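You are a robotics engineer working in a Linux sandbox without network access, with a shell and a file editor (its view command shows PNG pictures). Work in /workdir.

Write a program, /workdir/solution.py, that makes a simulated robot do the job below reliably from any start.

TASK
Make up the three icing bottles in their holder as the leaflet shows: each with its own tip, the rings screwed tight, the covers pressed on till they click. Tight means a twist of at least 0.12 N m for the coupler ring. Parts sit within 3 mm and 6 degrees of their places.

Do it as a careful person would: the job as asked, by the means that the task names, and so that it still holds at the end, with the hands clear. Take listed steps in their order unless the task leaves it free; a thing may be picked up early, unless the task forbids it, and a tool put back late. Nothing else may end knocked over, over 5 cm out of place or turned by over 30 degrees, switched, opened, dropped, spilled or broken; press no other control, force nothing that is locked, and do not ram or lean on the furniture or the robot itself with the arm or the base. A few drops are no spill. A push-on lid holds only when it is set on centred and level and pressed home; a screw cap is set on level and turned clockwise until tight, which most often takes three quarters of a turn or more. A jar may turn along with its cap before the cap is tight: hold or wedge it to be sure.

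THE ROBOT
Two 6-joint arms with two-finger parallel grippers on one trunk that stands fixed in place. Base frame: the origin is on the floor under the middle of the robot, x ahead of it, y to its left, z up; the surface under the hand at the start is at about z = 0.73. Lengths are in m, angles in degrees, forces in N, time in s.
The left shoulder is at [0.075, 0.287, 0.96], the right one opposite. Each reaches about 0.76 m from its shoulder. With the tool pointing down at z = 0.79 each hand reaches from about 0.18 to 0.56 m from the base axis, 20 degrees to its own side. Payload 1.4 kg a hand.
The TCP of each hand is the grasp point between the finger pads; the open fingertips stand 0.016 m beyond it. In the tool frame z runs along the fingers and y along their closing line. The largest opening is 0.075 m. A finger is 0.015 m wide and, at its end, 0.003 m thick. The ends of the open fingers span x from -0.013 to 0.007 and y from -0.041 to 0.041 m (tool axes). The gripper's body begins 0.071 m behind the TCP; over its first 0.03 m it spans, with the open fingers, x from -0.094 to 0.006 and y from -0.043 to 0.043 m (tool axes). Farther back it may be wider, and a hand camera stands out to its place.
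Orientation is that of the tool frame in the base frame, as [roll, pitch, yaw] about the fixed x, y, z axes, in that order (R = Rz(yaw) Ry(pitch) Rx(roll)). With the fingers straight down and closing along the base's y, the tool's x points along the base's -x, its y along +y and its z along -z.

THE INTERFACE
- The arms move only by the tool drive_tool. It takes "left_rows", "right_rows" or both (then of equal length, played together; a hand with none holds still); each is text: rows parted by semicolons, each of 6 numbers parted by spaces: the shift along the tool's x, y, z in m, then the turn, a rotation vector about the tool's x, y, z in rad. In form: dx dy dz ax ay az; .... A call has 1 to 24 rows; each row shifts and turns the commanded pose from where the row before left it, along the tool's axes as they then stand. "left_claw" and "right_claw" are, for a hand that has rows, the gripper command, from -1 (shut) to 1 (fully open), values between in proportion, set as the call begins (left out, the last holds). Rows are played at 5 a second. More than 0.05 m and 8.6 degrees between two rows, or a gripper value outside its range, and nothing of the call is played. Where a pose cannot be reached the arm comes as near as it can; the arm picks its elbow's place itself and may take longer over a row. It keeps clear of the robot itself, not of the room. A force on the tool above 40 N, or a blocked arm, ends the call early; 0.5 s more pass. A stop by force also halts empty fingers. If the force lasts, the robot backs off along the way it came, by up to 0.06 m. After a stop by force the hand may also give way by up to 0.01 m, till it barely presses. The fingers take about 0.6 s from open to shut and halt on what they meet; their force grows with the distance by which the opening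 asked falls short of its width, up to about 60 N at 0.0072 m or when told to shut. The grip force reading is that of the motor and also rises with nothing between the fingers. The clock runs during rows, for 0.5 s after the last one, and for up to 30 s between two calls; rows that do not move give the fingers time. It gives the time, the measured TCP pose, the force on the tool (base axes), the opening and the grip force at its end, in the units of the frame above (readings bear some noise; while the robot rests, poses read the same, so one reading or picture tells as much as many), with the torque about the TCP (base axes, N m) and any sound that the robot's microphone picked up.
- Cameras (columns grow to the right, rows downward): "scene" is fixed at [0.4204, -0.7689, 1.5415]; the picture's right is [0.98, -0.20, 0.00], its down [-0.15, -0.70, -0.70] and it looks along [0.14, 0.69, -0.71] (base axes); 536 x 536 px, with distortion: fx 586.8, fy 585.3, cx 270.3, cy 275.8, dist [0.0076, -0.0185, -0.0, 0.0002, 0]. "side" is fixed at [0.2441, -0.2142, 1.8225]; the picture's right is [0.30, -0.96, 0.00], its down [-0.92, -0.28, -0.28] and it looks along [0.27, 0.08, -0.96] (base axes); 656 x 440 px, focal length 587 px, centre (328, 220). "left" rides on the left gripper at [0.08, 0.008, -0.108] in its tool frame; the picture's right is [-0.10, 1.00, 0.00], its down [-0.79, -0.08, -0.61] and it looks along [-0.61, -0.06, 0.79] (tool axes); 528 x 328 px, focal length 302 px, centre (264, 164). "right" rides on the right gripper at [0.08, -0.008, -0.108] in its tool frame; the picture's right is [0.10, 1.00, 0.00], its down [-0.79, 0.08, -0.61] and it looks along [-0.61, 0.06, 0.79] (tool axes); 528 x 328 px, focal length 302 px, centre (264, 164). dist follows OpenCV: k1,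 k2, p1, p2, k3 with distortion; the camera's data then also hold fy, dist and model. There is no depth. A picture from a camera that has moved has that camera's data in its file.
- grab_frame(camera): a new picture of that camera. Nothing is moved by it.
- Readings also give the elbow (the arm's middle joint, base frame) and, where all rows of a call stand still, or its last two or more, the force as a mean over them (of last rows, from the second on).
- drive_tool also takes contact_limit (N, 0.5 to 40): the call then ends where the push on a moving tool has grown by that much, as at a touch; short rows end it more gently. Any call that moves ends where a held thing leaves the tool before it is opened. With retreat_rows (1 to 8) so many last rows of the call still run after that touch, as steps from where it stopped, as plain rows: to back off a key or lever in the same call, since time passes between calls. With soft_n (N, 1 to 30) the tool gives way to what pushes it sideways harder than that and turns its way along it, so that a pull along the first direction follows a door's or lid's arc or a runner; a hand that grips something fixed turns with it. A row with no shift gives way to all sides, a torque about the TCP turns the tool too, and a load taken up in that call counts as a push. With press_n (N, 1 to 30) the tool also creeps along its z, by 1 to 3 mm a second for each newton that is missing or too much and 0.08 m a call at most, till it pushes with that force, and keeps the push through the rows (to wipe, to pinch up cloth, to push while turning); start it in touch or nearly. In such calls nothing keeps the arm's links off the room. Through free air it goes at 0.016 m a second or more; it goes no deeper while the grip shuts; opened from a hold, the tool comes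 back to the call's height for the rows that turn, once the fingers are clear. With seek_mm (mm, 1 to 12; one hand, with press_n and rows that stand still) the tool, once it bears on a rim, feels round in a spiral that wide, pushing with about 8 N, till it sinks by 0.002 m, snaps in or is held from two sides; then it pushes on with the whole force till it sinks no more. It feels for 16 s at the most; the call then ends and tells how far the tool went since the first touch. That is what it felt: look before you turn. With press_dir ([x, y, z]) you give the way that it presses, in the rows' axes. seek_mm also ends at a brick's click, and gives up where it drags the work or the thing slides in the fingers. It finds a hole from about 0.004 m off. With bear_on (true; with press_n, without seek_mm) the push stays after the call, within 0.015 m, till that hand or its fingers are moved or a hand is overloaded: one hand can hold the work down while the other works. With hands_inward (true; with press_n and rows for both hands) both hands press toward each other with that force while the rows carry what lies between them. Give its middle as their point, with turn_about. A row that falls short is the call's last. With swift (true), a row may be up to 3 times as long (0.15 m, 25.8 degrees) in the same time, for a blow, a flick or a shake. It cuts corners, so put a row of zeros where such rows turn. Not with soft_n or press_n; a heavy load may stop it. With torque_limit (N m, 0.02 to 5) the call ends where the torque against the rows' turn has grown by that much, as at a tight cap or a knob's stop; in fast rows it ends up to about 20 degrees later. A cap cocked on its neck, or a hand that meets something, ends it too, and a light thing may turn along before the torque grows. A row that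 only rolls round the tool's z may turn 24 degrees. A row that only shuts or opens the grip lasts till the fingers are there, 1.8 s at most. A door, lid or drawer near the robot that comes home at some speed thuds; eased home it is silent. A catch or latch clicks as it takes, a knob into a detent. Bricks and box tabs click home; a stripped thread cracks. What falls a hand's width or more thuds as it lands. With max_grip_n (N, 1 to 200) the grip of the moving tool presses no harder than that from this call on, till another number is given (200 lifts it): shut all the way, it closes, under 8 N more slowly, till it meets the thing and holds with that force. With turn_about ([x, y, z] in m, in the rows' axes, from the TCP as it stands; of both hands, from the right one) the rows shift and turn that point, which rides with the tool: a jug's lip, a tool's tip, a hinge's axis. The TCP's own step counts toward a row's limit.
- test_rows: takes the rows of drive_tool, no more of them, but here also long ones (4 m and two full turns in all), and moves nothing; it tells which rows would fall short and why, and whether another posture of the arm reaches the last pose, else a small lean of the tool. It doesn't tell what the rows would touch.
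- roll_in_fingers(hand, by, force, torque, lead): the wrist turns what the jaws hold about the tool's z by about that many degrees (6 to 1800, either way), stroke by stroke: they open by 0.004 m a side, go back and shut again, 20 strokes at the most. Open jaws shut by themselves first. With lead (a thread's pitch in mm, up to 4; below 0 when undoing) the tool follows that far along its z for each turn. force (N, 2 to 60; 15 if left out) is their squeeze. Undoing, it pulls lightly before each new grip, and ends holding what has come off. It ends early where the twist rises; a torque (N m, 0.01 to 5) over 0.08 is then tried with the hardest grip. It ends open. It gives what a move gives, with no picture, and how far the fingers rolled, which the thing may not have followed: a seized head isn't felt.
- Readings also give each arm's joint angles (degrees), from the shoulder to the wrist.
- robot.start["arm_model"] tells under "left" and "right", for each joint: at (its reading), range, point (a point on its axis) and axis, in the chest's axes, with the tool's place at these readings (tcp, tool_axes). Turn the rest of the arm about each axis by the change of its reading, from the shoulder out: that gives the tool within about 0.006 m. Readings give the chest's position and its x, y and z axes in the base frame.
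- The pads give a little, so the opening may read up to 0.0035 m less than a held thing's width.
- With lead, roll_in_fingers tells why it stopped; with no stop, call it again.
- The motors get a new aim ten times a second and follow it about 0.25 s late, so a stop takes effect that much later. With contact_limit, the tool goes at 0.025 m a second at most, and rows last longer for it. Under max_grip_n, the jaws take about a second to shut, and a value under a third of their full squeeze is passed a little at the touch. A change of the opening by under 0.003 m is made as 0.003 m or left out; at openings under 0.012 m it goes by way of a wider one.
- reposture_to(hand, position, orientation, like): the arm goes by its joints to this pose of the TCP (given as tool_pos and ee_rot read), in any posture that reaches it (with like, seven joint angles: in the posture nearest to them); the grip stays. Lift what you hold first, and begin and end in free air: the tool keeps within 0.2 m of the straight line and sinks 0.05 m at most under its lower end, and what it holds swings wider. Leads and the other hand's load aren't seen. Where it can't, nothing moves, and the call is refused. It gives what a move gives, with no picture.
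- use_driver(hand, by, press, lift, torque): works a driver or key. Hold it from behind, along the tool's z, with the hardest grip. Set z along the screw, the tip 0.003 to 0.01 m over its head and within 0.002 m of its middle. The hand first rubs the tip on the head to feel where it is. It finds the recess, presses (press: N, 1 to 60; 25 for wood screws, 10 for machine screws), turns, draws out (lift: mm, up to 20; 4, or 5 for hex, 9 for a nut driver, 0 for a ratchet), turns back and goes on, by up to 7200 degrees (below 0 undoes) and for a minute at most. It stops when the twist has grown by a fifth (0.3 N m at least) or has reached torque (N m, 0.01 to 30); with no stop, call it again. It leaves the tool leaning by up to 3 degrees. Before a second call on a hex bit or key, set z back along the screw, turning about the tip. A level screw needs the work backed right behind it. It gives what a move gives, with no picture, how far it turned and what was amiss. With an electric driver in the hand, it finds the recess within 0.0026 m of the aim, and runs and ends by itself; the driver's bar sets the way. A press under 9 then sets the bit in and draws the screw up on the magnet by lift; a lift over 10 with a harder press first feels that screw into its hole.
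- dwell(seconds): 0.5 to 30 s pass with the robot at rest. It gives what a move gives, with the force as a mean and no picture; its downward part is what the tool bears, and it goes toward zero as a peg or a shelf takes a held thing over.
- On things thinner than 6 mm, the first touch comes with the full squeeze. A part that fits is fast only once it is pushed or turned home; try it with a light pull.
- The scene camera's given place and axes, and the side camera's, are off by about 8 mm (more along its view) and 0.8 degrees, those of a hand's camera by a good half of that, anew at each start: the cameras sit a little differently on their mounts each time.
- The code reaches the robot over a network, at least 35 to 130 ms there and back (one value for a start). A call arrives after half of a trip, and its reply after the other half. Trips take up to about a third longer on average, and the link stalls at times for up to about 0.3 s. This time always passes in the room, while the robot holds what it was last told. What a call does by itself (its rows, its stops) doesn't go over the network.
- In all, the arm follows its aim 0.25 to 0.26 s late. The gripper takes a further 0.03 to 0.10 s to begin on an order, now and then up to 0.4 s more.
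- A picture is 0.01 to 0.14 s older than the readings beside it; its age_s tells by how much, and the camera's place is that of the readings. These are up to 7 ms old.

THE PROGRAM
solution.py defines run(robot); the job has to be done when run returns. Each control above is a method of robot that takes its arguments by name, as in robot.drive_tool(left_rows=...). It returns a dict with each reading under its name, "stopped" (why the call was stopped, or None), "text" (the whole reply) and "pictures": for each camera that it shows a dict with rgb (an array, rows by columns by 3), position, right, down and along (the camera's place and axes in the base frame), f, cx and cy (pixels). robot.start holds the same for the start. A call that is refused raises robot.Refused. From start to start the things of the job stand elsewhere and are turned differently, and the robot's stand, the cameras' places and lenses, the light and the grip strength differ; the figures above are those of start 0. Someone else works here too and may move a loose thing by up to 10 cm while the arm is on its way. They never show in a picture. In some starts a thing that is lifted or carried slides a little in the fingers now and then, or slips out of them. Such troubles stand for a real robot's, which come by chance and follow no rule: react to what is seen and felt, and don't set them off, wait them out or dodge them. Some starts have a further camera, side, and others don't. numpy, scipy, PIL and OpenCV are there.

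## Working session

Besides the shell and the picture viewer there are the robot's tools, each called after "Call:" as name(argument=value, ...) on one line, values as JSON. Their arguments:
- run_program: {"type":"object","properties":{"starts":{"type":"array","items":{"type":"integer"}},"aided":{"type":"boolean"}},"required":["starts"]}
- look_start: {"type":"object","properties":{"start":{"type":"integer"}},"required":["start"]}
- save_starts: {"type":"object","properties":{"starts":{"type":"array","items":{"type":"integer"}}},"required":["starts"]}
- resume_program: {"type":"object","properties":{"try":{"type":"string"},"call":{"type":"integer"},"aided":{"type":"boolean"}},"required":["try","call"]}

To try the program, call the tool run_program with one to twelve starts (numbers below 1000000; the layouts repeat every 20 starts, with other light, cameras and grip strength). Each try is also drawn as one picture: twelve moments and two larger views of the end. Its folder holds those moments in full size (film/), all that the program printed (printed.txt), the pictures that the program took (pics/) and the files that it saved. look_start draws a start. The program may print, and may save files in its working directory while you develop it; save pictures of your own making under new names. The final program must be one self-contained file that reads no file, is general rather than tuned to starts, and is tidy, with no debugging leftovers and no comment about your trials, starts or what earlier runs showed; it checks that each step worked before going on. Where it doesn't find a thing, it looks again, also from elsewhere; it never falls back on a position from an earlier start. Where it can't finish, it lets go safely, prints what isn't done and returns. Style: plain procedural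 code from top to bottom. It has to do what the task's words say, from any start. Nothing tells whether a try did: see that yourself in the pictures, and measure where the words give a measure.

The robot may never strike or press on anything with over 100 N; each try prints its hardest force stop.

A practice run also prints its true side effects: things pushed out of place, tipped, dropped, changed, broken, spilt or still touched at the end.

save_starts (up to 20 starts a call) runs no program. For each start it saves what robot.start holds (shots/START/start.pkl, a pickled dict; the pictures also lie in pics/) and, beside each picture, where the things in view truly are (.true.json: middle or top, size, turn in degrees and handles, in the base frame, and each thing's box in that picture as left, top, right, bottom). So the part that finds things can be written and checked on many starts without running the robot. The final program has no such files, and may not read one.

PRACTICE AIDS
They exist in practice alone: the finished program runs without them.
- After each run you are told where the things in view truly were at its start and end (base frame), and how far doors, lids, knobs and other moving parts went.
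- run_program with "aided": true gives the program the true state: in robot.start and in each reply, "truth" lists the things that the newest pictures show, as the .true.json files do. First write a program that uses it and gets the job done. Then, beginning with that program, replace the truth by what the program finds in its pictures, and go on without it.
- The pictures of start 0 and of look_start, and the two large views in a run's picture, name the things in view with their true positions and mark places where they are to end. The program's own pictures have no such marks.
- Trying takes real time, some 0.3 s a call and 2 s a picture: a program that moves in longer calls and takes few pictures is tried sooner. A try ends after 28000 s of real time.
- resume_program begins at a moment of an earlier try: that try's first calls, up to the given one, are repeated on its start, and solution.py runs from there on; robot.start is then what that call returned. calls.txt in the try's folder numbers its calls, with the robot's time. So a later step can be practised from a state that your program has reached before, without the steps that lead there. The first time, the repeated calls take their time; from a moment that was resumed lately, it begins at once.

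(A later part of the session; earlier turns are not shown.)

```bash
cd /workdir && cat src/c_move.py
```

```text
# ---------------------------------------------------------------- readings and moves

class Trouble(Exception):
    """A step that could not be done."""


def new_world(robot):
    """The filter with both hands and their cameras, as the robot starts."""
    start = robot.start
    world = {"robot": robot, "frames": [], "doubt": np.zeros((0, 0)), "clicks": 0}
    for name in HANDS:
        model = start["arm_model"][name]
        axes = np.array(model["axis"], float)[JOINTS]
        limits = np.array(model["range"], float)[JOINTS] + (6, -6)
        tool = Rotation.from_matrix(np.transpose(model["tool_axes"])).as_matrix()
        hand = world[name] = add_frame(
            world, ARM_DOUBT, kind="hand", name=name, errors=np.zeros(24), held=None, slipped=False,
            chest=pose(start["chest position"], np.transpose(start["chest axes"])),
            points=np.array(model["point"])[JOINTS], axes=axes / norm(axes)[:, None],
            zero=np.array(model["at"])[JOINTS], limits=limits, tool=pose(model["tcp"], tool),
            read=read_pose(start, name), aim=read_pose(start, name))
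        hand["mount"] = inverse(hand["read"]) @ camera_pose(start["pictures"][name])
        hand["camera"] = add_frame(world, spread((3, 3, 5), 0.35), kind="camera", name=name,
                                   parent=hand, link=hand["mount"], grey=None)
    names = ["holder", "board"] + [f"{kind} {number}" for kind in ("ring", "cover") for number in "123"]
    for colour, (finish, _) in LEAFLET.items():
        names += [colour + " bottle", finish + " tip"]
    for name in names:
        kind = next(word for word in name.split() if word in BALLS)
        world[name] = add_frame(world, np.zeros(6), kind=kind, name=name, known=False, parent=None,
                                link=pose((0.5, 0, TABLE)))
    take_readings(world, start)
    return world


def read_pose(reply, name):
    turn = Rotation.from_euler("xyz", reply[name + "_ee_rot"], degrees=True)
    return pose(reply[name + "_tool_pos"], turn.as_matrix())


def take_readings(world, reply):
    """Note a reply's readings; the play that was seen in an arm fades as it moves on."""
    for name in HANDS:
        hand, read = world[name], read_pose(reply, name)
        moved = gap(hand["read"], read)
        keep = np.exp(-norm(moved[:3]) / 0.1 - norm(moved[3:]) / 0.5)
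        play = hand["slots"][-6:]
        world["doubt"][play] *= keep
        world["doubt"][:, play] *= keep
        world["doubt"][play, play] += (1 - keep ** 2) * PLAY
        angles = np.array(reply[name + "_joint angles"])[JOINTS]
        hand.update(read=read, angles=angles, terms=error_terms(hand, angles),
                    errors=hand["errors"] * np.r_[np.ones(18), np.full(6, keep)],
                    width=reply[name + "_width"], torque=reply[name + "_moment"][2])
    world["clicks"] += len(re.findall("heard:.*(?:snap|click)", reply.get("text", "")))


def snap(world, hand):
    """A new picture from a hand's camera."""
    picture = world["robot"].grab_frame(camera=hand["name"])["pictures"][hand["name"]]
    hand["read"] = camera_pose(picture) @ inverse(hand["mount"])
    return make_view(picture, hand["camera"])


def between(a, b, step=0.03, turn=6):
    """Poses from just after a up to b, no more than a step (m) and a turn (degrees) apart."""
    twist = gap(a, b)
    count = int(max(norm(twist[:3]) / step, np.degrees(norm(twist[3:])) / turn)) + 1
    return [nudged(a, twist * (k + 1) / count) for k in range(count)]


def play(world, hand, aims, **options):
    """Lead a hand's command through these poses; gives the last reply."""
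    name = hand["name"]
    for first in range(0, len(aims), 24):
        rows = []
        for aim in aims[first:first + 24]:
            row = np.round(gap(hand["aim"], aim).reshape(2, 3) @ hand["aim"][:3, :3], 4)
            rows.append(" ".join(f"{value:.4f}" for value in row.ravel()))
            hand["aim"] = hand["aim"] @ pose(*row)
        reply = world["robot"].drive_tool(**{name + "_rows": "; ".join(rows)}, **options)
        take_readings(world, reply)
        reply["short"] = bool(reply["stopped"]) or "out of reach" in reply["text"]
        if reply["short"]:
            hand["aim"] = hand["read"] if reply["stopped"] else aim_for(hand, where(hand))
        if hand["held"] and ("left the tool" in reply["text"] or hand["width"] < hand["grip"] - 0.006):
            hand["slipped"] = True
            raise Trouble("the " + hand["held"]["name"] + " slipped out")
        if reply["short"]:
            take_readings(world, world["robot"].dwell(seconds=0.5))
            break
    return reply


STIFFNESS = np.array([80, 80, 80, 10, 10, 10])  # N m for a radian of each joint
BOTTLE_WEIGHT = 2


def aim_for(hand, goal, push=0):
    """The command at which the soft arm truly holds the tool at the goal, pushing down (N)."""
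    angles = solve_arm(hand, goal, hand["angles"])
    angles = hand["angles"] if angles is None else angles
    tool, jacobian = arm_chain(hand, angles)
    weight = BOTTLE_WEIGHT if hand["held"] and hand["held"]["kind"] == "bottle" else 0
    bent = arm_chain(hand, angles + np.degrees(jacobian[2] * (weight - push) / STIFFNESS))[0]
    return nudged(nudged(goal, -error_terms(hand, angles) @ hand["errors"]), gap(tool, bent))


def recall_aim(hand):
    """A free arm rests near its command: mend the note of it where a stop has put that off."""
    rest = aim_for(hand, where(hand))
    lag = gap(rest, hand["aim"])
    excess = max(norm(lag[:3]) / 0.01, np.degrees(norm(lag[3:])) / 1.5)
    if excess > 1:
        hand["aim"] = nudged(rest, 0.4 * lag / excess)


def move(world, hand, goals, step=0.03, turn=6, push=0, **options):
    """Go in straight lines through these true poses, and come to rest."""
    aims = [hand["aim"]]
    for goal in goals:
        aim = aim_for(hand, goal, push)
        if norm(gap(aims[-1], aim)) > 1e-4:
            aims += between(aims[-1], aim, step, turn)
    return play(world, hand, aims[1:] + aims[-1:] * 3, **options)


def settle(world, hand, goal, level, height):
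    """Make up for the joints' friction till the tool truly stands at the goal."""
    for tries in range(16):
        miss = gap(where(hand), goal)
        worst = max(norm(miss[:2]) / level, abs(miss[2]) / height, np.degrees(norm(miss[3:])) / 0.8)
        if worst < max(1, tries / 8):
            return
        play(world, hand, between(hand["aim"], nudged(hand["aim"], 0.7 * miss), 0.005))
    raise Trouble("the " + hand["name"] + " hand does not get to its place")


def bearing(hand):
    """How far the command lies below where the tool would float (m)."""
    return aim_for(hand, where(hand))[2, 3] - hand["aim"][2, 3]


def lower(world, hand, goal, limit=0.016):
    """Go straight down in short steps till at the goal or held up."""
    for _ in range(60):
        miss = gap(where(hand), goal)
        if miss[2] > -0.0005 or bearing(hand) > limit:
            break
        nudge = 0.6 * miss
        nudge[2] = -0.003
        play(world, hand, between(hand["aim"], nudged(hand["aim"], nudge), 0.002))


def set_jaws(world, hand, opening, force=200):
    """Open or shut the jaws to this opening (m), squeezing with this force (N) at the most."""
    claw = float(np.clip(opening / 0.0375 - 1, -1, 1))
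    return play(world, hand, [hand["aim"]], max_grip_n=force, **{hand["name"] + "_claw": claw})
```

```bash
cd /workdir && cat src/d_plan.py
```

```text
# ---------------------------------------------------------------- keeping clear

def hand_points(width):
    """Points all over a hand at this opening, in the tool frame (m)."""
    z, share, side, outer = grid(np.linspace(16, -60, 12), (0, 0.3, 0.6, 1), (-1, 1), (0, 1)).T
    thick = np.interp(z, (-60, -43, -11.5, 16), (27, 22, 8, 3))
    fingers = np.c_[6 + share * (0.85 * z - 26), side * (width * 500 + outer * thick), z]
    half = max(45, width * 500 + 27)
    rack = grid(np.linspace(-94, 8, 8), np.linspace(-half, half, 9), (-52, -100))
    camera = grid((20, 45, 68, 86, 104), (-18, 0, 18), (-134, -116, -98))
    wrist = grid((-85, -45, -5), (-40, 0, 40), (-130, -170, -210))
    return np.vstack([fingers, rack, camera, wrist]) / 1000


def other_hand(world, hand):
    return world["left" if hand["name"] == "right" else "right"]


def clearance(world, hand, points, skip=()):
    """How far these points of a hand stay from the table, the things and the other hand (m)."""
    other = other_hand(world, hand)
    gaps = [points[:, 2].min() - TABLE,
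            -depth_inside(other, carry(inverse(where(other)), points) * 1000).max() / 1000 - 0.04]
    for thing in standing_things(world):
        if thing["name"] not in skip:
            local = carry(inverse(where(thing)), points) * 1000
            gaps.append(-depth_inside(thing, local).max() / 1000)
    return min(gaps)


def route(world, hand, goal):
    """Poses that lead a hand and its load to the goal, as low as is safe, or None."""
    start, points = where(hand), hand_points(hand["width"])
    if hand["held"]:
        load = MESHES[hand["held"]["kind"]][:, ::4].reshape(-1, 3) / 1000
        points = np.r_[points, carry(hand["held"]["link"], load)]
    ends = [clearance(world, hand, carry(at, points)) for at in (start, goal)]
    low = min(start[2, 3], goal[2, 3])
    for back, lift in grid((0, 0.06, 0.12), np.arange(0, 0.26, 0.015)):
        way = [raised(at, max(0, low + lift - at[2, 3])) for at in (start, goal)] + [goal]
        if back:
            way[:1] = [start @ pose((0, 0, -0.03))] + [pose((-back, 0, 0)) @ at for at in way[:2]]
        angles = hand["angles"]
        for at in itertools.chain(*(between(a, b, 0.012) for a, b in zip([start] + way, way))):
            need = min([0.012] + [end - 0.001 + 0.3 * norm(gap(at, stop)[:2])
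                                  for end, stop in zip(ends, (start, goal))])
            if clearance(world, hand, carry(at, points)) < need:
                break
            angles = solve_arm(hand, at, angles, min(41, hand["angles"][2] - 3))
            if angles is None:
                break
        else:
            return way
    return None


def travel(world, hand, goal):
    """Go from free air to free air."""
    recall_aim(hand)
    way = route(world, hand, goal)
    if way is not None:
        move(world, hand, way)
    if way is None or norm(gap(where(hand), goal)[:3]) > 0.03:
        raise Trouble("no free way for the " + hand["name"] + " hand")


def side(hand):
    return 1 if hand["name"] == "left" else -1


def park(world, *hands):
    for hand in hands or [world[name] for name in HANDS]:
        goal = tool_at((0.33, 0.33 * side(hand), 0.95), -15 * side(hand), 20)
        if norm(gap(where(hand), goal)) > 0.1:
            travel(world, hand, goal)


def watch(world, hand, point):
    """Bring a free hand's camera to where it sees a point from another side than its fellow."""
    theirs = point - where(other_hand(world, hand)["camera"])[:3, 3]
    around = point + grid((-0.02, 0, 0.02), (-0.02, 0, 0.02), (-0.015, 0.015))
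    choices = []
    for yaw, tilt, distance in grid(range(-100, 101, 15), (20, 35, 50), (0.16, 0.2, 0.25)):
        at = tool_at(point, yaw, tilt) @ pose((0.02, 0, -distance))
        if (at[1, 3] - point[1]) * side(hand) < 0.02:
            continue
        if clearance(world, hand, carry(at, hand_points(hand["width"]))) > 0.015:
            eye = at @ hand["camera"]["link"]
            ours = point - eye[:3, 3]
            across = abs(np.cross(ours, theirs)[2]) / norm(ours) / norm(theirs[:2])
            near = around + 0.04 * -ours / norm(ours)
            choices.append((across * np.mean(~hidden(world, eye, near)) / (0.1 + distance), at))
    for _, at in sorted(choices, key=lambda choice: -choice[0]):
        way = solve_arm(hand, at, bend=45) is not None and route(world, hand, at)
        if way:
            move(world, hand, way)
            return


# ---------------------------------------------------------------- searching

# Tool poses from which the left hand looks over the table, mirrored for the right hand:
# position, yaw and tilt.
LOOKOUTS = [((0.34, 0.1, 0.97), -10, 22), ((0.36, 0.28, 0.94), 0, 20), ((0.4, 0.16, 0.94), 0, 20),
            ((0.46, 0.06, 0.99), -20, 20), ((0.46, 0.3, 0.97), -15, 20), ((0.28, 0.1, 0.94), 0, 0),
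            ((0.3, 0.32, 0.94), 15, 0), ((0.52, 0.22, 0.97), -60, 25)]


def lookout(hand, number):
    (x, y, z), yaw, tilt = LOOKOUTS[number]
    return tool_at((x, y * side(hand), z), yaw * side(hand), tilt)


def look_for_missing(world, hand, reach):
    """Take a picture, and seek in it the things whose places are not known."""
    view = look(world, hand)[0]
    holder, board = world["holder"], world["board"]
    if not holder["known"] and find(world, view, holder, reach):
        board["link"] = board["link"] if board["known"] else where(holder)
    if holder["known"] and not board["known"] and find(world, view, board, 0.12):
        note_grey(world, view)
    for thing in world["frames"]:
        if thing["kind"] in FACES and not thing["known"] and hand["camera"]["grey"] is not None:
            find(world, view, thing, reach)


def missing(world):
    return [frame["name"] for frame in world["frames"] if not frame.get("known", True)]


def survey(world):
    """Let each hand find its camera's mount, and then look over the table till all is found."""
    for name in HANDS:
        hand = world[name]
        y = 0.3 * side(hand)
        move(world, hand, [tool_at((0.27, y, 0.97), 0, 0), tool_at((0.25, y, 0.87), 0, -10)])
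        for opening in (0.03, 0.075):
            set_jaws(world, hand, opening)
            if calibrate_camera(world, hand) < 0.4:
                raise Trouble("the " + name + " camera does not show its fingers")
        move(world, hand, [tool_at((0.3, y, 0.97), 0, 10)])
    for numbers in ((0, 1, 2), (3, 4), (5, 6, 7)):
        for name in HANDS:
            for number in numbers:
                travel(world, world[name], lookout(world[name], number))
                look_for_missing(world, world[name], 0.45)
            park(world, world[name])
        if not missing(world):
            return
    raise Trouble("not found: " + ", ".join(missing(world)))


def search(world, thing):
    """Look for a lost thing from one lookout after another, the nearest first."""
    spots = [(world[name], lookout(world[name], number))
             for name in HANDS for number in range(len(LOOKOUTS))]
    spots.sort(key=lambda spot: norm((carry(spot[1], (0.05, 0, 0.2)) - where(thing)[:3, 3])[:2]))
    for tries, (hand, at) in enumerate(spots):
        if thing["known"]:
            return
        park(world, other_hand(world, hand))
        travel(world, hand, at)
        look_for_missing(world, hand, 0.15 + 0.05 * tries)
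    if not thing["known"]:
        raise Trouble("the " + thing["name"] + " is not to be found")
```

```bash
cd /workdir && cat src/e_work.py
```

```text
# ---------------------------------------------------------------- taking and putting

# For each kind: the tool z that lies on its axis and that point's height on it (mm), the
# squeeze (N), its seat's height on what carries it, and how far above that it first meets it (mm).
HANDLING = {"bottle": (0, 66, 30, POCKET_FLOOR, 36), "tip": (14, 9, 6, 99.5, 12),
            "ring": (14, 7.5, 12, 99, 43), "cover": (14, 8, 10, 129, 13)}


def grip_pose(thing, at, yaw, tilt):
    depth, height = np.array(HANDLING[thing["kind"]][:2]) / 1000
    return tool_at(carry(at, UP * height), yaw, tilt) @ pose((0.001, 0, -depth))


def open_width(thing):
    return (2 * RADII[thing["kind"]] + 22) / 1000


def seat_pose(seat):
    return where(seat["parent"]) @ seat["link"]


def room_at(world, hand, thing, grip):
    """How far the open hand stays from everything else when it is around a thing (m)."""
    points = carry(grip, hand_points(open_width(thing)))
    high = points[points[:, 2] > grip[2, 3] - 0.005]
    return min(0.015, clearance(world, hand, high, [thing["name"]]),
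               clearance(world, hand, points, [thing["name"], "board"]) + 0.004)


def best_yaw(world, hand, thing, at, tilt, above):
    """The yaw that lets the hand reach a thing at this pose with the most room, or None."""
    natural = np.degrees(np.arctan2(at[1, 3] - 0.287 * side(hand), at[0, 3]))
    square = heading(at) % 90 + np.array([-90, 0])
    choices = []
    for yaw in square if thing["kind"] == "bottle" else range(-90, 91, 10):
        grip = grip_pose(thing, at, yaw, tilt)
        room = room_at(world, hand, thing, grip)
        choices.append((room - 4e-5 * abs(yaw - natural), room, yaw, grip))
    for _, room, yaw, grip in sorted(choices, key=lambda choice: -choice[0]):
        if room > 0.004 and all(solve_arm(hand, raised(grip, height), bend=45) is not None
                                for height in (above, -0.01)):
            return yaw
    return None


def plan_carry(world, thing, start, seat):
    """The hand, tilt and both yaws that carry a thing from a pose to its seat, or None."""
    end, above = seat_pose(seat), seat["mouth"] + 0.02
    for tilt, name in itertools.product(range(20, 51, 5), HANDS):
        first = best_yaw(world, world[name], thing, start, tilt, 0.06)
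        last = None if first is None else best_yaw(world, world[name], thing, end, tilt, above)
        if last is not None:
            return world[name], tilt, first, last
    return None


def free_spots(world, thing, near):
    """Seats on the board with room for a thing and the fingers, the nearest to a pose first."""
    spots = [{"parent": world["board"], "link": pose(spot / 1000), "mouth": 0}
             for spot in grid(range(-85, 86, 34), range(-330, 331, 44), [BOARD[2]])]
    spots = [spot for spot in spots if room_for(world, thing, seat_pose(spot)) > 0.025]
    return sorted(spots, key=lambda spot: norm(gap(seat_pose(spot), near)[:2]))


def take(world, hand, thing, yaw, tilt):
    """Pick a thing up, making sure on the way that it is still where the plan has it."""
    name, planned = thing["name"], where(thing)
    set_jaws(world, hand, open_width(thing))
    travel(world, hand, raised(grip_pose(thing, planned, yaw, tilt), 0.05))
    for height in (0.008, 0.002):
        loosen(world, thing, spread((0.7, 0.7, 0), 0))
        thing["known"] = look(world, hand)[1].get(name, (0,))[0] > 0.4
        moved = gap(planned, where(thing))
        if not thing["known"] or norm(moved[:2]) > 0.008 or abs(moved[5]) > 0.1:
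            raise Trouble("the " + name + " is not where it was")
        goal = grip_pose(thing, where(thing), yaw + np.degrees(moved[5]), tilt)
        move(world, hand, [raised(goal, height)], 1.5 * height + 0.001)
    settle(world, hand, goal, 0.0012, 0.0012)
    set_jaws(world, hand, 0, HANDLING[thing["kind"]][2])
    if abs(hand["width"] * 1000 - 2 * RADII[thing["kind"]] + 1) > 4.5:
        thing["known"] = False
        raise Trouble("the " + name + " is not between the fingers")
    link = inverse(where(hand)) @ where(thing)
    link[1, 3] = 0
    attach(world, thing, hand, link, spread(1, 2))
    hand.update(held=thing, grip=hand["width"])
    move(world, hand, [where(hand), raised(where(hand), 0.015)], 0.008)
    look(world, hand)


def over_seat(hand, seat, yaw, height):
    """The tool pose, at about this yaw, that holds the hand's load this high over its seat."""
    at, back = raised(seat_pose(seat), height), inverse(hand["held"]["link"])
    turn = yaw - heading(at @ back)
    return at @ spun(90 * round(turn / 90) if hand["held"]["kind"] == "bottle" else turn) @ back


def look_with_both(world, hand, thing):
    """Let both cameras look; gives the better share of a thing's outline that they find."""
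    return max(look(world, looker)[1].get(thing["name"], (0,))[0]
               for looker in (hand, other_hand(world, hand)))


def put(world, hand, seat, yaw):
    """Lower the held thing onto its seat while the other hand watches."""
    thing, mouth = hand["held"], seat["mouth"]
    for _ in range(2):
        travel(world, hand, over_seat(hand, seat, yaw, mouth + 0.014))
        look(world, hand)
        if norm(gap(where(hand), over_seat(hand, seat, yaw, mouth + 0.014))[:2]) < 0.015:
            break
    watch(world, other_hand(world, hand), raised(seat_pose(seat), mouth)[:3, 3])
    for _ in range(4):
        move(world, hand, [over_seat(hand, seat, yaw, mouth + 0.008)], 0.005)
        if look_with_both(world, hand, thing) < 0.35:
            raise Trouble("the " + thing["name"] + " is not seen in the fingers")
        settle(world, hand, over_seat(hand, seat, yaw, mouth + 0.004), 0.0007, 0.0025)
        lower(world, hand, over_seat(hand, seat, yaw, -0.006))
        look_with_both(world, hand, thing)
        if gap(seat_pose(seat), where(thing))[2] < 0.003:
            return
    raise Trouble("the " + thing["name"] + " does not go onto its seat")


def release(world, hand, thing):
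    """Stop pushing, and open the fingers."""
    move(world, hand, [where(hand)], 0.008)
    set_jaws(world, hand, open_width(thing) - 0.008)


def draw_back(world, hand):
    move(world, hand, [where(hand) @ pose((0, 0, -0.045))], 0.012)


def let_go(world, hand, seat):
    """Leave the held thing on its seat."""
    thing, hand["held"] = hand["held"], None
    release(world, hand, thing)
    enter_on_seat(world, thing, seat)
    draw_back(world, hand)


def enter_on_seat(world, thing, seat):
    turn = 3 * (thing["kind"] == "bottle")
    if seat["parent"] is world["board"]:
        attach(world, thing, None, seat_pose(seat), spread((3, 3, 0.1), (0.05, 0.05, turn)))
    else:
        attach(world, thing, seat["parent"], seat["link"], spread(0.8, (1.5, 1.5, turn)))


def sits_right(world, hand, thing, seat):
    """Whether the pictures show a thing on its seat."""
    share = look_with_both(world, hand, thing)
    miss = gap(seat_pose(seat), where(thing))
    return share > 0.45 and norm(miss[:3]) < 0.004 and np.degrees(norm(miss[3:5])) < 6


def carry_to(world, thing, seat):
    """Take a thing to its seat, by way of a spot on the board where no hand reaches both.

    Gives the hand, which still holds it there.
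    """
    plan = plan_carry(world, thing, where(thing), seat)
    for spot in free_spots(world, thing, seat_pose(seat))[:20] if plan is None else ():
        if plan_carry(world, thing, where(thing), spot) and plan_carry(world, thing, seat_pose(spot), seat):
            let_go(world, carry_to(world, thing, spot), spot)
            park(world)
            plan = plan_carry(world, thing, where(thing), seat)
            break
    if plan is None:
        raise Trouble("no hand can take the " + thing["name"] + " to its place")
    hand, tilt, first, last = plan
    take(world, hand, thing, first, tilt)
    put(world, hand, seat, last)
    return hand


def set_down(world, hand):
    """Stand the held thing on the nearest free spot of the board that the hand can reach."""
    thing = hand["held"]
    move(world, hand, [raised(where(hand), 0.045)], 0.008)
    park(world, other_hand(world, hand))
    for spot, turn in itertools.product(free_spots(world, thing, where(thing))[:30], (0, -30, 30)):
        yaw = heading(where(hand)) + turn
        goal = over_seat(hand, spot, yaw, 0)
        if (solve_arm(hand, goal, bend=45) is not None and room_at(world, hand, thing, goal) > 0.004
                and route(world, hand, raised(goal, 0.014))):
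            put(world, hand, spot, yaw)
            let_go(world, hand, spot)
            return
    raise Trouble("no spot to set the " + thing["name"] + " down")


def free_hands(world):
    """After a step has gone wrong: set down what is held, open the fingers and draw back."""
    for hand in (world[name] for name in HANDS):
        thing = hand["held"]
        if thing and not hand["slipped"]:
            try:
                set_down(world, hand)
            except Trouble:
                if not hand["slipped"]:
                    raise
        if hand["held"]:
            thing.update(link=where(thing), parent=None, known=False)
            hand.update(held=None, slipped=False)
        if where(hand)[2, 3] < 0.92:
            set_jaws(world, hand, max(hand["width"], 0.05))
            draw_back(world, hand)


# ---------------------------------------------------------------- screwing and pressing

RING_PITCH, RING_HOME = 0.0034, 0.089  # a turn's lead, and the tight ring's height on its bottle
TIGHT = 0.27  # N m beyond the friction, well over the 0.12 that is asked


def stack_grip(thing, yaw, tilt):
    """The tool pose around a ring or cover that lies on the axis of its bottle."""
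    return grip_pose(thing, pose(carry(where(thing["parent"]), UP * thing["link"][2, 3])), yaw, tilt)


def plan_strokes(world, thing):
    """The hand, least tilt and falling yaws of a long clockwise stroke around a seated thing."""
    best = (None, 0, [])
    for tilt, name in itertools.product(range(20, 41, 5), HANDS):
        yaws = []
        for yaw in range(90, -91, -5):
            grip = stack_grip(thing, yaw, tilt)
            free = (solve_arm(world[name], raised(grip, 0.01), bend=45) is not None
                    and room_at(world, world[name], thing, grip) > 0.004)
            yaws = yaws + [yaw] if free else []
            if len(yaws) > len(best[2]):
                best = (world[name], tilt, yaws)
        if len(best[2]) > (16 if thing["kind"] == "ring" else 5):
            break
    if len(best[2]) < 6:
        raise Trouble("no hand can get at the " + thing["name"])
    spare = max(0, len(best[2]) - 21) // 2
    return best[0], best[1], best[2][spare:spare + 21]


def reach_around(world, hand, thing, yaw, tilt):
    """Bring the open fingers around a seated thing."""
    set_jaws(world, hand, open_width(thing) - 0.008)
    for _ in range(2):
        travel(world, hand, stack_grip(thing, yaw, tilt) @ pose((0, 0, -0.045)))
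        look(world, hand)
        if norm(gap(where(hand) @ pose((0, 0, 0.045)), stack_grip(thing, yaw, tilt))[:3]) < 0.015:
            break
    move(world, hand, [stack_grip(thing, yaw, tilt)], 0.012)


def line_up(world, hand, thing, yaw, tilt):
    """Centre the open fingers on a seated thing, whose bottle has some play in its pocket."""
    loosen(world, thing["parent"], spread((0.3, 0.3, 0), (0, 0, 2)))
    loosen(world, thing, spread((0, 0, 0.6), 0))
    look(world, hand)
    settle(world, hand, stack_grip(thing, yaw, tilt), 0.0012, 0.0015)


def twist_tight(world, hand, ring, tilt, friction):
    """Turn a ring on in small steps with a firm grip; gives whether it holds against that."""
    yaw, torques = heading(where(hand)), [0]
    set_jaws(world, hand, 0, 35)
    for turn in np.arange(0, 40, 1.25):
        move(world, hand, [stack_grip(ring, yaw - turn, tilt)], push=1)
        torques.append(hand["torque"] - friction)
        if min(torques[-2:]) > TIGHT:
            return True
    return False


def screw_down(world, ring):
    """Turn a ring clockwise, stroke by stroke, till it is tight at the foot of its thread."""
    park(world)
    hand, tilt, yaws = plan_strokes(world, ring)
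    reach_around(world, hand, ring, yaws[0], tilt)
    frictions, resisted = [], False
    for _ in range(int(5 * 360 / (yaws[0] - yaws[-1])) + 6):
        line_up(world, hand, ring, yaws[0], tilt)
        low = ring["link"][2, 3] < RING_HOME + 0.002
        tight = False
        if resisted:
            tight = twist_tight(world, hand, ring, tilt, np.median(frictions))
            resisted = False
        else:
            set_jaws(world, hand, 0, 15)
            reply = move(world, hand, [stack_grip(ring, yaw, tilt) for yaw in yaws], push=2,
                         torque_limit=0.15)
            frictions.append(hand["torque"])
            resisted = reply["short"] or hand["torque"] > np.median(frictions) + 0.1
        end = heading(where(hand))
        height = max(RING_HOME, ring["link"][2, 3] - RING_PITCH * (yaws[0] - end) / 360)
        ring["link"] = raised(ring["link"], height - ring["link"][2, 3])
        release(world, hand, ring)
        if tight:
            draw_back(world, hand)
            if not low:
                raise Trouble("the " + ring["name"] + " jams above its seat")
            return
        move(world, hand, [stack_grip(ring, yaw, tilt) for yaw in yaws[::-1] if yaw >= end - 1])
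    raise Trouble("the " + ring["name"] + " does not get tight")


def press_home(world, cover):
    """Push a cover straight down and ease off, harder each time, till it clicks."""
    park(world)
    hand, tilt, yaws = plan_strokes(world, cover)
    yaw = yaws[len(yaws) // 2]
    reach_around(world, hand, cover, yaw, tilt)
    line_up(world, hand, cover, yaw, tilt)
    set_jaws(world, hand, 0, 15)
    at, clicks = where(hand), world["clicks"]
    for force in range(12, 37, 4):
        pushes = np.interp(range(24), (0, 11, 15, 23), (2, force, force, 2))
        reply = play(world, hand, [aim_for(hand, at, push) for push in pushes], max_grip_n=force + 10)
        if world["clicks"] > clicks or reply["short"]:
            break
    release(world, hand, cover)
    draw_back(world, hand)
    if world["clicks"] == clicks:
        raise Trouble("the " + cover["name"] + " does not click")


# ---------------------------------------------------------------- the job

def list_steps(world):
    """The leaflet's steps in their order: each thing with its seat."""
    order = {kind: sorted((world[f"{kind} {number}"] for number in "123"),
                          key=lambda thing: -where(thing)[0, 3]) for kind in ("ring", "cover")}
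    order["bottle"] = [world[colour + " bottle"] for colour in LEAFLET]
    order["tip"] = [world[finish + " tip"] for finish, _ in LEAFLET.values()]
    steps = []
    for kind, (_, _, _, height, mouth) in HANDLING.items():
        for thing, bottle, (_, pocket) in zip(order[kind], order["bottle"], LEAFLET.values()):
            parent, y = (world["holder"], pocket * POCKET_PITCH) if kind == "bottle" else (bottle, 0)
            link = pose((0, y / 1000, height / 1000))
            steps.append((thing, {"parent": parent, "link": link, "mouth": mouth / 1000}))
    return steps


def fit_part(world, thing, seat):
    """Set a thing on its seat and make it fast, starting afresh when something goes wrong."""
    clicks = world["clicks"]
    for tries_left in range(6, -1, -1):
        try:
            if thing["parent"] is None:
                search(world, thing)
                park(world)
                hand = carry_to(world, thing, seat)
                let_go(world, hand, seat)
                if not sits_right(world, hand, thing, seat):
                    thing.update(link=where(thing), parent=None, known=False)
                    raise Trouble("the " + thing["name"] + " does not sit right")
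            if thing["kind"] == "ring":
                screw_down(world, thing)
            if thing["kind"] == "cover" and world["clicks"] == clicks:
                press_home(world, thing)
            return
        except Trouble:
            if not tries_left:
                raise
            free_hands(world)


def run(robot):
    world = new_world(robot)
    steps = None
    try:
        survey(world)
        steps = list_steps(world)
        while steps:
            fit_part(world, *steps[0])
            steps.pop(0)
        park(world)
    except (Trouble, robot.Refused) as trouble:
        print("Stopped:", trouble)
        left = [f"{thing['name']} onto the {seat['parent']['name']}" for thing, seat in steps or ()]
        print("Not done:", "the whole job" if steps is None else ", ".join(left))
        try:
            free_hands(world)
            park(world)
        except (Trouble, robot.Refused) as trouble:
            print("The hands are not clear:", trouble)
```

```bash
cd /workdir && cat src/d_look.py; cat src/dev.py src/hooks.py; cat w/t15.py w/lib.py w/lg.sh
```

```text
# ---------------------------------------------------------------- finding things

# Colours against the board's, in logarithms: brightness, red over green, and both over blue.
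COLOURS = {"pink bottle": (0, 0.52, 0.15), "green bottle": (-0.1, -0.23, 0.63),
           "yellow bottle": (0.05, 0.19, 1.04), "black tip": (-1.5, 0, -0.03),
           "silver tip": (-0.05, 0.08, 0.12), "gold tip": (-0.4, 0.24, 0.85),
           "ring": (0.3, 0.05, 0.07), "cover": (-0.25, -0.5, -0.64)}
# Where each kind shows its colour: lowest and highest point, and radius (mm).
FACES = {"bottle": (20, 60, 22), "tip": (8, 26, 9), "ring": (6, 14, 18), "cover": (6, 16, 10)}
# How bright the hole in a thing's top looks at the most.
HOLES = {"silver tip": -0.5, "ring": 0.2}
# How each kind is sought: the side of a tile and the step in it (m), the blur (px), and its yaws.
SWEEPS = {"board": (0.24, 0.008, 2, range(-30, 31, 2)), "holder": (0.12, 0.008, 3, range(-50, 51, 10)),
          "bottle": (0.06, 0.003, 2, range(-45, 45, 15)), "tip": (0.04, 0.0016, 1, [0]),
          "ring": (0.04, 0.002, 1.2, [0]), "cover": (0.04, 0.002, 1.2, [0])}


def surface(world, points):
    """The height of the board, or of the table beside it, under these points."""
    board = world["board"]
    local = np.abs(carry(inverse(where(board)), points)[..., :2]) * 1000
    return TABLE + BOARD[2] / 1000 * ((local < BOARD[:2]).all(-1) | (not board["known"]))


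def note_grey(world, view):
    """Keep the colour that the board has to this camera."""
    eye = where(view["camera"])
    points = carry(where(world["board"]), grid(range(-100, 101, 20), range(-350, 351, 20), [8]) / 1000)
    pixels = project(view, eye, points)
    pixels = pixels[in_picture(view, pixels) & ~hidden(world, eye, points)]
    if world["board"]["known"] and len(pixels) > 20:
        view["camera"]["grey"] = np.median(read_map(view["image"], pixels), 0)


def colour_scores(view, thing, at, shifts):
    """How well the picture has a thing's colours where it would be, for each of many shifts."""
    kind = thing["kind"]
    if kind not in FACES:
        return np.ones(len(shifts))
    eye, name = where(view["camera"]), thing["name"] if thing["name"] in COLOURS else kind
    low, high, radius = FACES[kind]
    height, angle = grid(np.linspace(low, high, 3), (-0.4, 0, 0.4)).T
    angle = angle + np.arctan2(*carry(inverse(at), eye[:3, 3])[1::-1])
    face = np.c_[radius * np.cos(angle), radius * np.sin(angle), height]
    points = carry(at, np.r_[face, [UP * PROFILES[kind][-2][0]]] / 1000)
    seen = read_map(view["image"], project(view, eye, points + shifts[:, None]))
    colours = np.log((seen + 4) / (view["camera"]["grey"] + 4)) @ CHANNELS
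    miss = norm((colours[:, :-1] - COLOURS[name]) / (0.5, 0.15, 0.25))
    return np.exp(-0.5 * miss ** 2).mean(1) * (colours[:, -1, 0] < HOLES.get(name, np.inf))


def likely_places(world, view, thing, reach):
    """Poses within reach of a thing's last place at which the picture may show it, best first."""
    tile, step, blur, yaws = SWEEPS[thing["kind"]]
    eye, edges = where(view["camera"]), edge_map(view, blur, faintest_edge(thing))
    steps, count = np.arange(-tile / 2, tile / 2, step), np.ceil(reach / tile - 0.5)
    shifts, tiles = grid(steps, steps, [0]), np.arange(-count, count + 1) * tile
    places = []
    for x, y in grid(tiles, tiles) + where(thing)[:2, 3]:
        spots = shifts + (x, y, TABLE)
        if not 0.25 < x < 0.75 or not in_picture(view, project(view, eye, spots)).any():
            continue
        if thing["kind"] != "board":
            shifts[:, 2] = surface(world, spots) - TABLE
        colour = colour_scores(view, thing, pose((x, y, TABLE)), shifts)
        for yaw in yaws if colour.max() > 0.4 else ():
            at = pose((x, y, TABLE)) @ spun(yaw)
            points, runs = outline_points(view, eye, thing, at, 1.5 * blur + 1)
            keep = ~covered_by(thing, at, eye, points, 0.15)
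            scores = edge_scores(view, edges, eye, points[keep], runs[keep], shifts) * colour
            places.append((scores.max(), pose(shifts[scores.argmax()]) @ at))
    return [at for _, at in sorted(places, key=lambda place: -place[0])]


def room_for(world, thing, at):
    """How far a thing that stood at this pose would stay from the others (m)."""
    gaps = [-depth_inside(other, carry(inverse(where(other)) @ at, UP * 0.008) * 1000)
            for other in standing_things(world)
            if other["parent"] is None and other is not thing and other["kind"] != "board"]
    return (min(gaps, default=1000) - RADII[thing["kind"]]) / 1000


def find(world, view, thing, reach, beat=0):
    """Seek a standing thing in a picture; it is entered if it fits well, and better than beat."""
    eye, first = where(view["camera"]), snapshot(world)
    middle = UP * BALLS[thing["kind"]][0] / 1000
    thing["known"] = False
    places = (at for at in likely_places(world, view, thing, reach)
              if thing["kind"] == "board" or room_for(world, thing, at) > -0.004
              and not hidden(world, eye, carry(at, [middle])).any())
    best, found, chosen = max(0.5, beat), {}, first
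    for at in list(itertools.islice(places, 4)):
        _, _, blur, yaws = SWEEPS[thing["kind"]]
        attach(world, thing, None, at, spread((40, 40, 0.1), (0.05, 0.05, 10 * (len(yaws) > 1))))
        fits = match(world, view, [thing], 2.5 * blur)
        share, size = fits.get(thing["name"], (0, 0))
        share *= min(1, 1.6 * colour_scores(view, thing, where(thing), np.zeros((1, 3)))[0])
        if thing["kind"] != "board":
            share -= 0.12 * (at[2, 3] == TABLE)
            share *= size > 0.5 * len(outline_points(view, eye, thing, at)[0])
        if share > best:
            best, found, chosen = share, fits, snapshot(world)
        restore(world, first)
    restore(world, chosen)
    return found


# ---------------------------------------------------------------- looking

def calibrate_camera(world, hand):
    """Find how a camera sits on its mount from the fingers in its picture."""
    view = snap(world, hand)
    camera = hand["camera"]
    eye = where(camera)
    points, runs = outline_points(view, eye, hand, where(hand), 5)
    shifts = grid(range(-12, 13), range(-12, 13), range(-16, 17, 2)) / 1000
    scores = edge_scores(view, edge_map(view, 1.5), eye, points, runs, -shifts @ eye[:3, :3].T)
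    camera["link"] = camera["link"] @ pose(shifts[scores.argmax()])
    return overall(match(world, view, [hand]))


def loosen_grip(world, thing, shift, turn):
    """Allow that a held thing has slid (mm) and swung (degrees) between the pads."""
    back = thing["link"][:3, :3].T
    mapping = np.block([[back, back @ np.cross(np.eye(3), -thing["link"][:3, 3])], [0 * back, back]])
    variances = spread((shift, 0.1 * shift, shift), (0.3 * turn, turn, 0.3 * turn))
    world["doubt"][np.ix_(thing["slots"], thing["slots"])] += mapping @ np.diag(variances) @ mapping.T


def refit(world, view, things, fits, first):
    """Fit these things anew from a rough guess; go back to the first fit unless that is better."""
    again = match(world, view, things, 3, rough_guess(world, view, things))
    if overall(again) > max(0.45, overall(fits, things) + 0.06):
        fits.update(again)
    else:
        restore(world, first)


def look(world, hand):
    """Take a picture and fit all that is known to it, following what has slid or been moved.

    Gives the picture, and how well each thing in sight fits it.
    """
    view = snap(world, hand)
    held = [world[name]["held"] for name in HANDS if world[name]["held"]]
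    for thing in held:
        loosen_grip(world, thing, 0.4, 0.7)
    before = snapshot(world)
    fits = match(world, view, known_things(world))
    if fits and overall(fits, standing_things(world)) < 0.65:
        first = snapshot(world)
        restore(world, before)
        play = hand["slots"][-6:]
        world["doubt"][play, play] += 16 * PLAY
        refit(world, view, standing_things(world), fits, first)
    for thing in held:
        if fits.get(thing["name"], (1,))[0] < 0.65:
            first = snapshot(world)
            loosen_grip(world, thing, 4, 8)
            refit(world, view, [thing], fits, first)
    note_grey(world, view)
    for thing in standing_things(world):
        share, size = fits.get(thing["name"], (1, 0))
        if share < 0.45 and size > 15 and thing["parent"] is None and thing["kind"] != "board":
            fits.update(find(world, view, thing, 0.13, share + 0.15))
    return view, fits


# ---- development hooks
import pickle, time, os
np.set_printoptions(linewidth=200, suppress=True, precision=1)
DEV = {"f": None, "n": 0, "truth": None, "views": [], "clock": 0, "world": None}
def log(*a):
    if DEV["f"] is None: DEV["f"] = open("log.txt", "w")
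    print("[%d %.0fs]" % (DEV["n"], DEV["clock"]), *a, file=DEV["f"], flush=True)
def mm(v): return np.round(np.asarray(v) * 1000, 1)
def tw(t): return "%s %s" % (mm(t[:3]), np.round(np.degrees(t[3:]), 1))
def show(a): return "%s yaw %.1f lean %.1f" % (mm(a[:3, 3]), heading(a), lean(a))
class Spy:
    def __init__(s, robot): s.r = robot; s.start = robot.start; s.Refused = robot.Refused; DEV["truth"] = robot.start.get("truth")
    def __getattr__(s, k):
        def call(**kw):
            DEV["n"] += 1
            r = getattr(s.r, k)(**kw)
            DEV["clock"] = r.get("clock", DEV["clock"]); DEV["reply"] = r
            if r.get("truth"): DEV["truth"] = r["truth"]
            extra = [l for l in r["text"].split("\n") if not l.startswith(("left_", "right_", "chest", "clock", "taken", "stops so far", "left joints", "right joints"))]
            if extra or r["stopped"]: log("REPLY", k, r["stopped"], extra)
            return r
        return call
def overlay(world, view, k=2):
    im = cv2.resize(view["image"].clip(0, 255).astype(np.uint8), None, fx=k, fy=k, interpolation=cv2.INTER_CUBIC)
    eye = where(view["camera"])
    for t in known_things(world) + [view["camera"]["parent"]]:
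        for u in project(view, eye, carry(where(t), visible_outline(world, view, t)[0])):
            cv2.circle(im, (int(round((u[0] + .5) * k - .5)), int(round((u[1] + .5) * k - .5))), 1 if k > 2 else 0, (255, 0, 0) if t["kind"] != "hand" else (0, 255, 255), -1)
    return im[::-1, ::-1]
def save_view(world, view, tag=""):
    os.makedirs("ov", exist_ok=True)
    cv2.imwrite("ov/%04d_%s_%s.jpg" % (DEV["n"], view["camera"]["name"][0], tag), overlay(world, view)[:, :, ::-1], [cv2.IMWRITE_JPEG_QUALITY, 92, cv2.IMWRITE_JPEG_SAMPLING_FACTOR, cv2.IMWRITE_JPEG_SAMPLING_FACTOR_444])
def truth_near(thing):
    word = {"holder": "holder", "bottle": "icing bottle", "tip": "piping", "ring": "ring", "cover": "cover", "board": "board"}[thing["kind"]]
    c = carry(where(thing), UP * {"holder": .023, "bottle": .0555, "tip": .021, "ring": .008, "cover": .01, "board": .004}[thing["kind"]])
    T = [t for t in DEV["truth"] or [] if word in t["name"]]
    if not T: return "no truth"
    t = min(T, key=lambda t: norm(np.array(t["centre"]) - c))
    return "est %s lean %.1f | true %s yaw %s tilt %s" % (mm(c), lean(where(thing)), t["centre"], t["yaw"], t["tilt"])
def things_from_truth(world, truth):
    count = {}
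    for t in truth:
        n = t["name"]; kind = [k for w, k in (("holder", "holder"), ("board", "board"), ("icing", "bottle"), ("piping", "tip"), ("ring", "ring"), ("cover", "cover")) if w in n][0]
        count[kind] = count.get(kind, 0) + 1
        name = kind if kind in ("holder", "board") else n.split()[0] + " " + kind if kind in ("bottle", "tip") else "%s %d" % (kind, count[kind])
        world[name] = add_frame(world, spread((.5, .5, .1), (.05, .05, .3 if kind in ("bottle", "holder", "board") else 0)), kind=kind, name=name, parent=None, known=True,
                                link=pose([*t["centre"][:2], t["foot_top_z"][0]]) @ spun(t["yaw"] + 90))

import copy, traceback
def short(n): return "".join(x[0] for x in n.split()) if " " in n else n[:2]
def st(h, goal=None):
    r = DEV["reply"]
    return "%s at %s %s lag %s F %s w %.1f g %s" % (h["name"], show(where(h)), "" if goal is None else "miss " + tw(gap(where(h), goal)), tw(gap(h["read"], h["aim"])), r.get(h["name"] + "_ft_force"), h["width"] * 1000, r.get(h["name"] + "_finger_force"))
def rel_truth(world, thing):
    """estimate against truth, both in the holder's frame"""
    word = {"holder": "holder", "bottle": "icing bottle", "tip": "piping", "ring": "ring", "cover": "cover", "board": "board"}[thing["kind"]]
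    c = carry(where(thing), UP * {"holder": .023, "bottle": .0555, "tip": .021, "ring": .008, "cover": .01, "board": .004}[thing["kind"]])
    for t in DEV["truth"] or []:
        if "holder" in t["name"]: DEV["H"] = pose((*t["centre"][:2], .738)) @ spun(t["yaw"] + 90)
    T = [t for t in DEV["truth"] or [] if word in t["name"]]
    if "H" in DEV and world["holder"]["known"]: c = carry(DEV["H"] @ inverse(where(world["holder"])), c)
    if not T: return "%s est %s lean %.1f" % (short(thing["name"]), mm(c), lean(where(thing)))
    t = min(T, key=lambda t: norm(np.array(t["centre"]) - c))
    return "%s est %s lean %.1f true-est %s yaw %s tilt %s" % (short(thing["name"]), mm(c), lean(where(thing)), mm(np.array(t["centre"]) - c), t["yaw"], t["tilt"])
def dump(world): return {k: v for k, v in world.items() if k != "robot"}
_look = look
def look(world, hand):
    before = where(hand); t = time.time(); pre = copy.deepcopy(dump(world)); tag = traceback.extract_stack(limit=2)[0].name
    if tag == "line_up": tag = traceback.extract_stack(limit=3)[0].name
    if tag == "<genexpr>": tag = traceback.extract_stack(limit=4)[0].name
    view, s = _look(world, hand)
    log("look", tag, hand["name"], tw(gap(before, where(hand))), " ".join("%s:%d" % (short(k), v[0] * 100) for k, v in s.items()), "%.1fs" % (time.time() - t))
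    if DEV.get("thing") and DEV["thing"]["known"]: log("  ", rel_truth(world, DEV["thing"]))
    os.makedirs("st", exist_ok=True); pickle.dump((pre, DEV["reply"]), open("st/%04d.pkl" % DEV["n"], "wb"))
    save_view(world, view, tag); return view, s
def wrap(name, after):
    inner = globals()[name]
    def outer(*a, **k):
        n = DEV["n"]; r = inner(*a, **k); text = after(r, *a, **k)
        if text: log(name, "(%d)" % (DEV["n"] - n), text)
        return r
    globals()[name] = outer
wrap("find", lambda r, w, v, t, reach, beat=0: (r or beat) and "%s beat %.2f -> %s %s" % (t["name"], beat, r and "%.2f" % r[t["name"]][0], rel_truth(w, t)))
wrap("settle", lambda r, w, h, g, *a: st(h, g))
wrap("lower", lambda r, w, h, g, *a: "bearing %.1f " % (bearing(h) * 1000) + st(h, g))
wrap("plan_carry", lambda r, w, t, *a: "%s %s" % (t["name"], r and (r[0]["name"], *np.round(r[1:]))))
wrap("plan_strokes", lambda r, w, t: "%s %s %s..%s" % (r[0]["name"], r[1], r[2][0], r[2][-1]))
wrap("move", lambda r, w, h, goals, *a, **k: k.get("push") and "push %s Mz %.2f " % (k["push"], h["torque"]) + st(h, goals[-1]))
wrap("set_jaws", lambda r, w, h, o, *a: o == 0 and st(h))
wrap("watch", lambda r, w, h, p: show(where(h)))
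wrap("calibrate_camera", lambda r, w, h: "%.2f %s" % (r, tw(gap(h["mount"], h["camera"]["link"]))))
wrap("sits_right", lambda r, w, h, t, s: "%s %s %s" % (t["name"], r, tw(gap(seat_pose(s), where(t)))))
wrap("twist_tight", lambda r, w, h, t, tilt, f: "%s friction %.2f height %.1f" % (r, f, t["link"][2, 3] * 1000))
wrap("play", lambda r, w, h, aims, **k: len(aims) == 24 and "max_grip_n" in k and "press %d clicks %d %s" % (k["max_grip_n"] - 10, w["clicks"], st(h)))
_recall = recall_aim
def recall_aim(h):
    a = h["aim"]; _recall(h)
    if a is not h["aim"]: log("recall", h["name"], tw(gap(a, h["aim"])))
wrap("free_hands", lambda r, w: "done")
def _trouble(self, *a): Exception.__init__(self, *a); log("TROUBLE", *a)
Trouble.__init__ = _trouble
_fit_part = fit_part
def fit_part(world, thing, seat):
    DEV["thing"] = thing
    pickle.dump((dump(world), DEV["n"], world.get("steps")), open("cp_%04d.pkl" % DEV["n"], "wb")); log("PART", thing["name"], "cp", DEV["n"])
    _fit_part(world, thing, seat)
_list_steps = list_steps
def list_steps(world):
    if "steps" not in world: world["steps"] = _list_steps(world)
    return world["steps"]
_run = run
def run(robot):
    global new_world, survey
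    if RESUME:
        world, DEV["n"], _ = pickle.load(open(RESUME, "rb")); spy = Spy(robot); world["robot"] = spy
        new_world = lambda robot: world; survey = lambda world: None
        if STEPS: del world["steps"][STEPS:]
        _run(spy)
    else:
        _run(Spy(robot))
    log("END")
exec(open('/workdir/w/lib.py').read())
def why(world, hand, goal):
    start, points = where(hand), hand_points(hand["width"])
    if hand["held"]:
        load = MESHES[hand["held"]["kind"]][:, ::4].reshape(-1, 3) / 1000
        points = np.r_[points, carry(hand["held"]["link"], load)]
    ends = [clearance(world, hand, carry(at, points)) for at in (start, goal)]
    print("start",show(start),"goal",show(goal),"ends",mm(ends),"angles",hand["angles"],"other",show(where(other_hand(world,hand))))
    low = min(start[2, 3], goal[2, 3]); out=[]
    for back, lift in grid((0, 0.06, 0.12), np.arange(0, 0.26, 0.015)):
        way = [raised(at, max(0, low + lift - at[2, 3])) for at in (start, goal)] + [goal]
        if back:
            way[:1] = [start @ pose((0, 0, -0.03))] + [pose((-back, 0, 0)) @ at for at in way[:2]]
        angles = hand["angles"]; res="ok"
        for at in itertools.chain(*(between(a, b, 0.012) for a, b in zip([start] + way, way))):
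            need = min([0.012] + [end - 0.001 + 0.3 * norm(gap(at, stop)[:2]) for end, stop in zip(ends, (start, goal))])
            c=clearance(world, hand, carry(at, points))
            if c < need: res="clear %.1f<%.1f at %s"%(c*1000,need*1000,mm(at[:3,3])); break
            a2 = solve_arm(hand, at, angles, min(41, hand["angles"][2] - 3))
            if a2 is None: res="ik at %s from %s"%(mm(at[:3,3]),angles); break
            angles=a2
        if not out or out[-1]!=res[:12]: print("  ",back,round(lift,3),res)
        out.append(res[:12])
if __name__=="__main__":
  for run,n in (("023_start4",921),("023_start2",170)):
    world=pickle.load(open('/workdir/runs/%s/cp_%04d.pkl'%(run,n),'rb'))[0]; h=world["left"]
    print(h["limits"].T); why(world,h,tool_at((0.33, 0.33, 0.95), -15, 20))
  for run,n,name in (("023_start1",638,"left"),("023_start8",274,"right"),("023_start8",732,"left")):
    world,h,v,r=load(run,n); thing,seat=world["steps"][0]
    why(world,h,over_seat(h,seat,-20 if name=="left" else 30,seat["mouth"]+.014))
import sys,glob,pickle,copy
src="".join(open('/workdir/src/'+f).read() for f in ("a_model.py","b_filter.py","c_move.py","d_look.py","d_plan.py","e_work.py","dev.py"))
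exec(src)
def load(run,n):
    d=sorted(glob.glob('/workdir/runs/%s*'%run))[0]
    w,r=pickle.load(open('%s/st/%04d.pkl'%(d,n),'rb'))
    name=list(r['pictures'])[0]; pic=r['pictures'][name]; hand=w[name]
    hand["read"]=camera_pose(pic)@inverse(hand["mount"]); DEV["truth"]=r.get("truth")
    return w,hand,make_view(pic,hand["camera"]),r
def free(w,hand,mm_=6,deg=2):
    s=hand["slots"][-6:]; w["doubt"][s,s]+=spread(mm_,deg)
class Fake:
    def __init__(s): s.reply=None
    def grab_frame(s,camera): return s.reply
def step(world,f):
    """put the recorded readings and picture of file f into world; gives the hand"""
    w,r=pickle.load(open(f,'rb')); rep={}
    for n in HANDS:
        h=w[n]; rep[n+"_tool_pos"]=h["read"][:3,3]; rep[n+"_ee_rot"]=Rotation.from_matrix(h["read"][:3,:3]).as_euler("xyz",degrees=True)
        rep[n+"_joint angles"]=np.insert(h["angles"],2,0); rep[n+"_width"]=h["width"]; rep[n+"_ft_force"]=h["force"]; rep[n+"_moment"]=np.zeros(3)
    rep["text"]=""; world.setdefault("clicks",0)
    take_readings(world,rep); world["robot"]=Fake(); world["robot"].reply=r; DEV["truth"]=r.get("truth")
    return world[list(r["pictures"])[0]]
def json_truth():
    T = [("marble bottle holder", .532, .035, -90), ("bottle board", .522, .035, -90), ("pink icing bottle", .582, .335, -84), ("green icing bottle", .542, .235, -99), ("yellow icing bottle", .472, .335, -76),
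         ("gold piping tip", .597, -.15, -90), ("black piping tip", .522, -.15, -90), ("silver piping tip", .447, -.15, -90)] + [(n, x, y, -90) for n, y in (("coupler ring", -.22), ("tip cover", -.285)) for x in (.447, .522, .597)]
    return [dict(name=n, centre=[x, y, 0], yaw=a, foot_top_z=[.73 if "board" in n else .738]) for n, x, y, a in T]

def add_things(world):
    names = ["board", "holder"] + [f"{kind} {number}" for kind in ("ring", "cover") for number in "123"]
    for colour, (finish, _) in LEAFLET.items(): names += [colour + " bottle", finish + " tip"]
    for name in names:
        kind = next(word for word in name.split() if word in BALLS)
        world[name] = add_frame(world, np.zeros(6), kind=kind, name=name, known=False, parent=None, link=pose((0.5, 0, TABLE)))
    return names
def short(n): return "".join(x[0] for x in n.split()) if " " in n else n[:2]
#!/bin/bash
# usage: lg.sh run [grep-regex] [from] [to]
f=$(ls -d /workdir/runs/$1* | head -1)/log.txt
awk -v a=${3:-0} -v b=${4:-99999} '{n=substr($1,2)+0; if (n>=a && n<=b) print}' $f | grep -E "${2:-.}" | sed 's/  */ /g; s/\[ /[/g; s/ [0-9]*s\]/]/; s/np.float64//g; s/\([0-9]\.[0-9][0-9][0-9][0-9]\)[0-9]*/\1/g; s/ left/ L/; s/ right/ R/' | cut -c1-${W:-200}
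```

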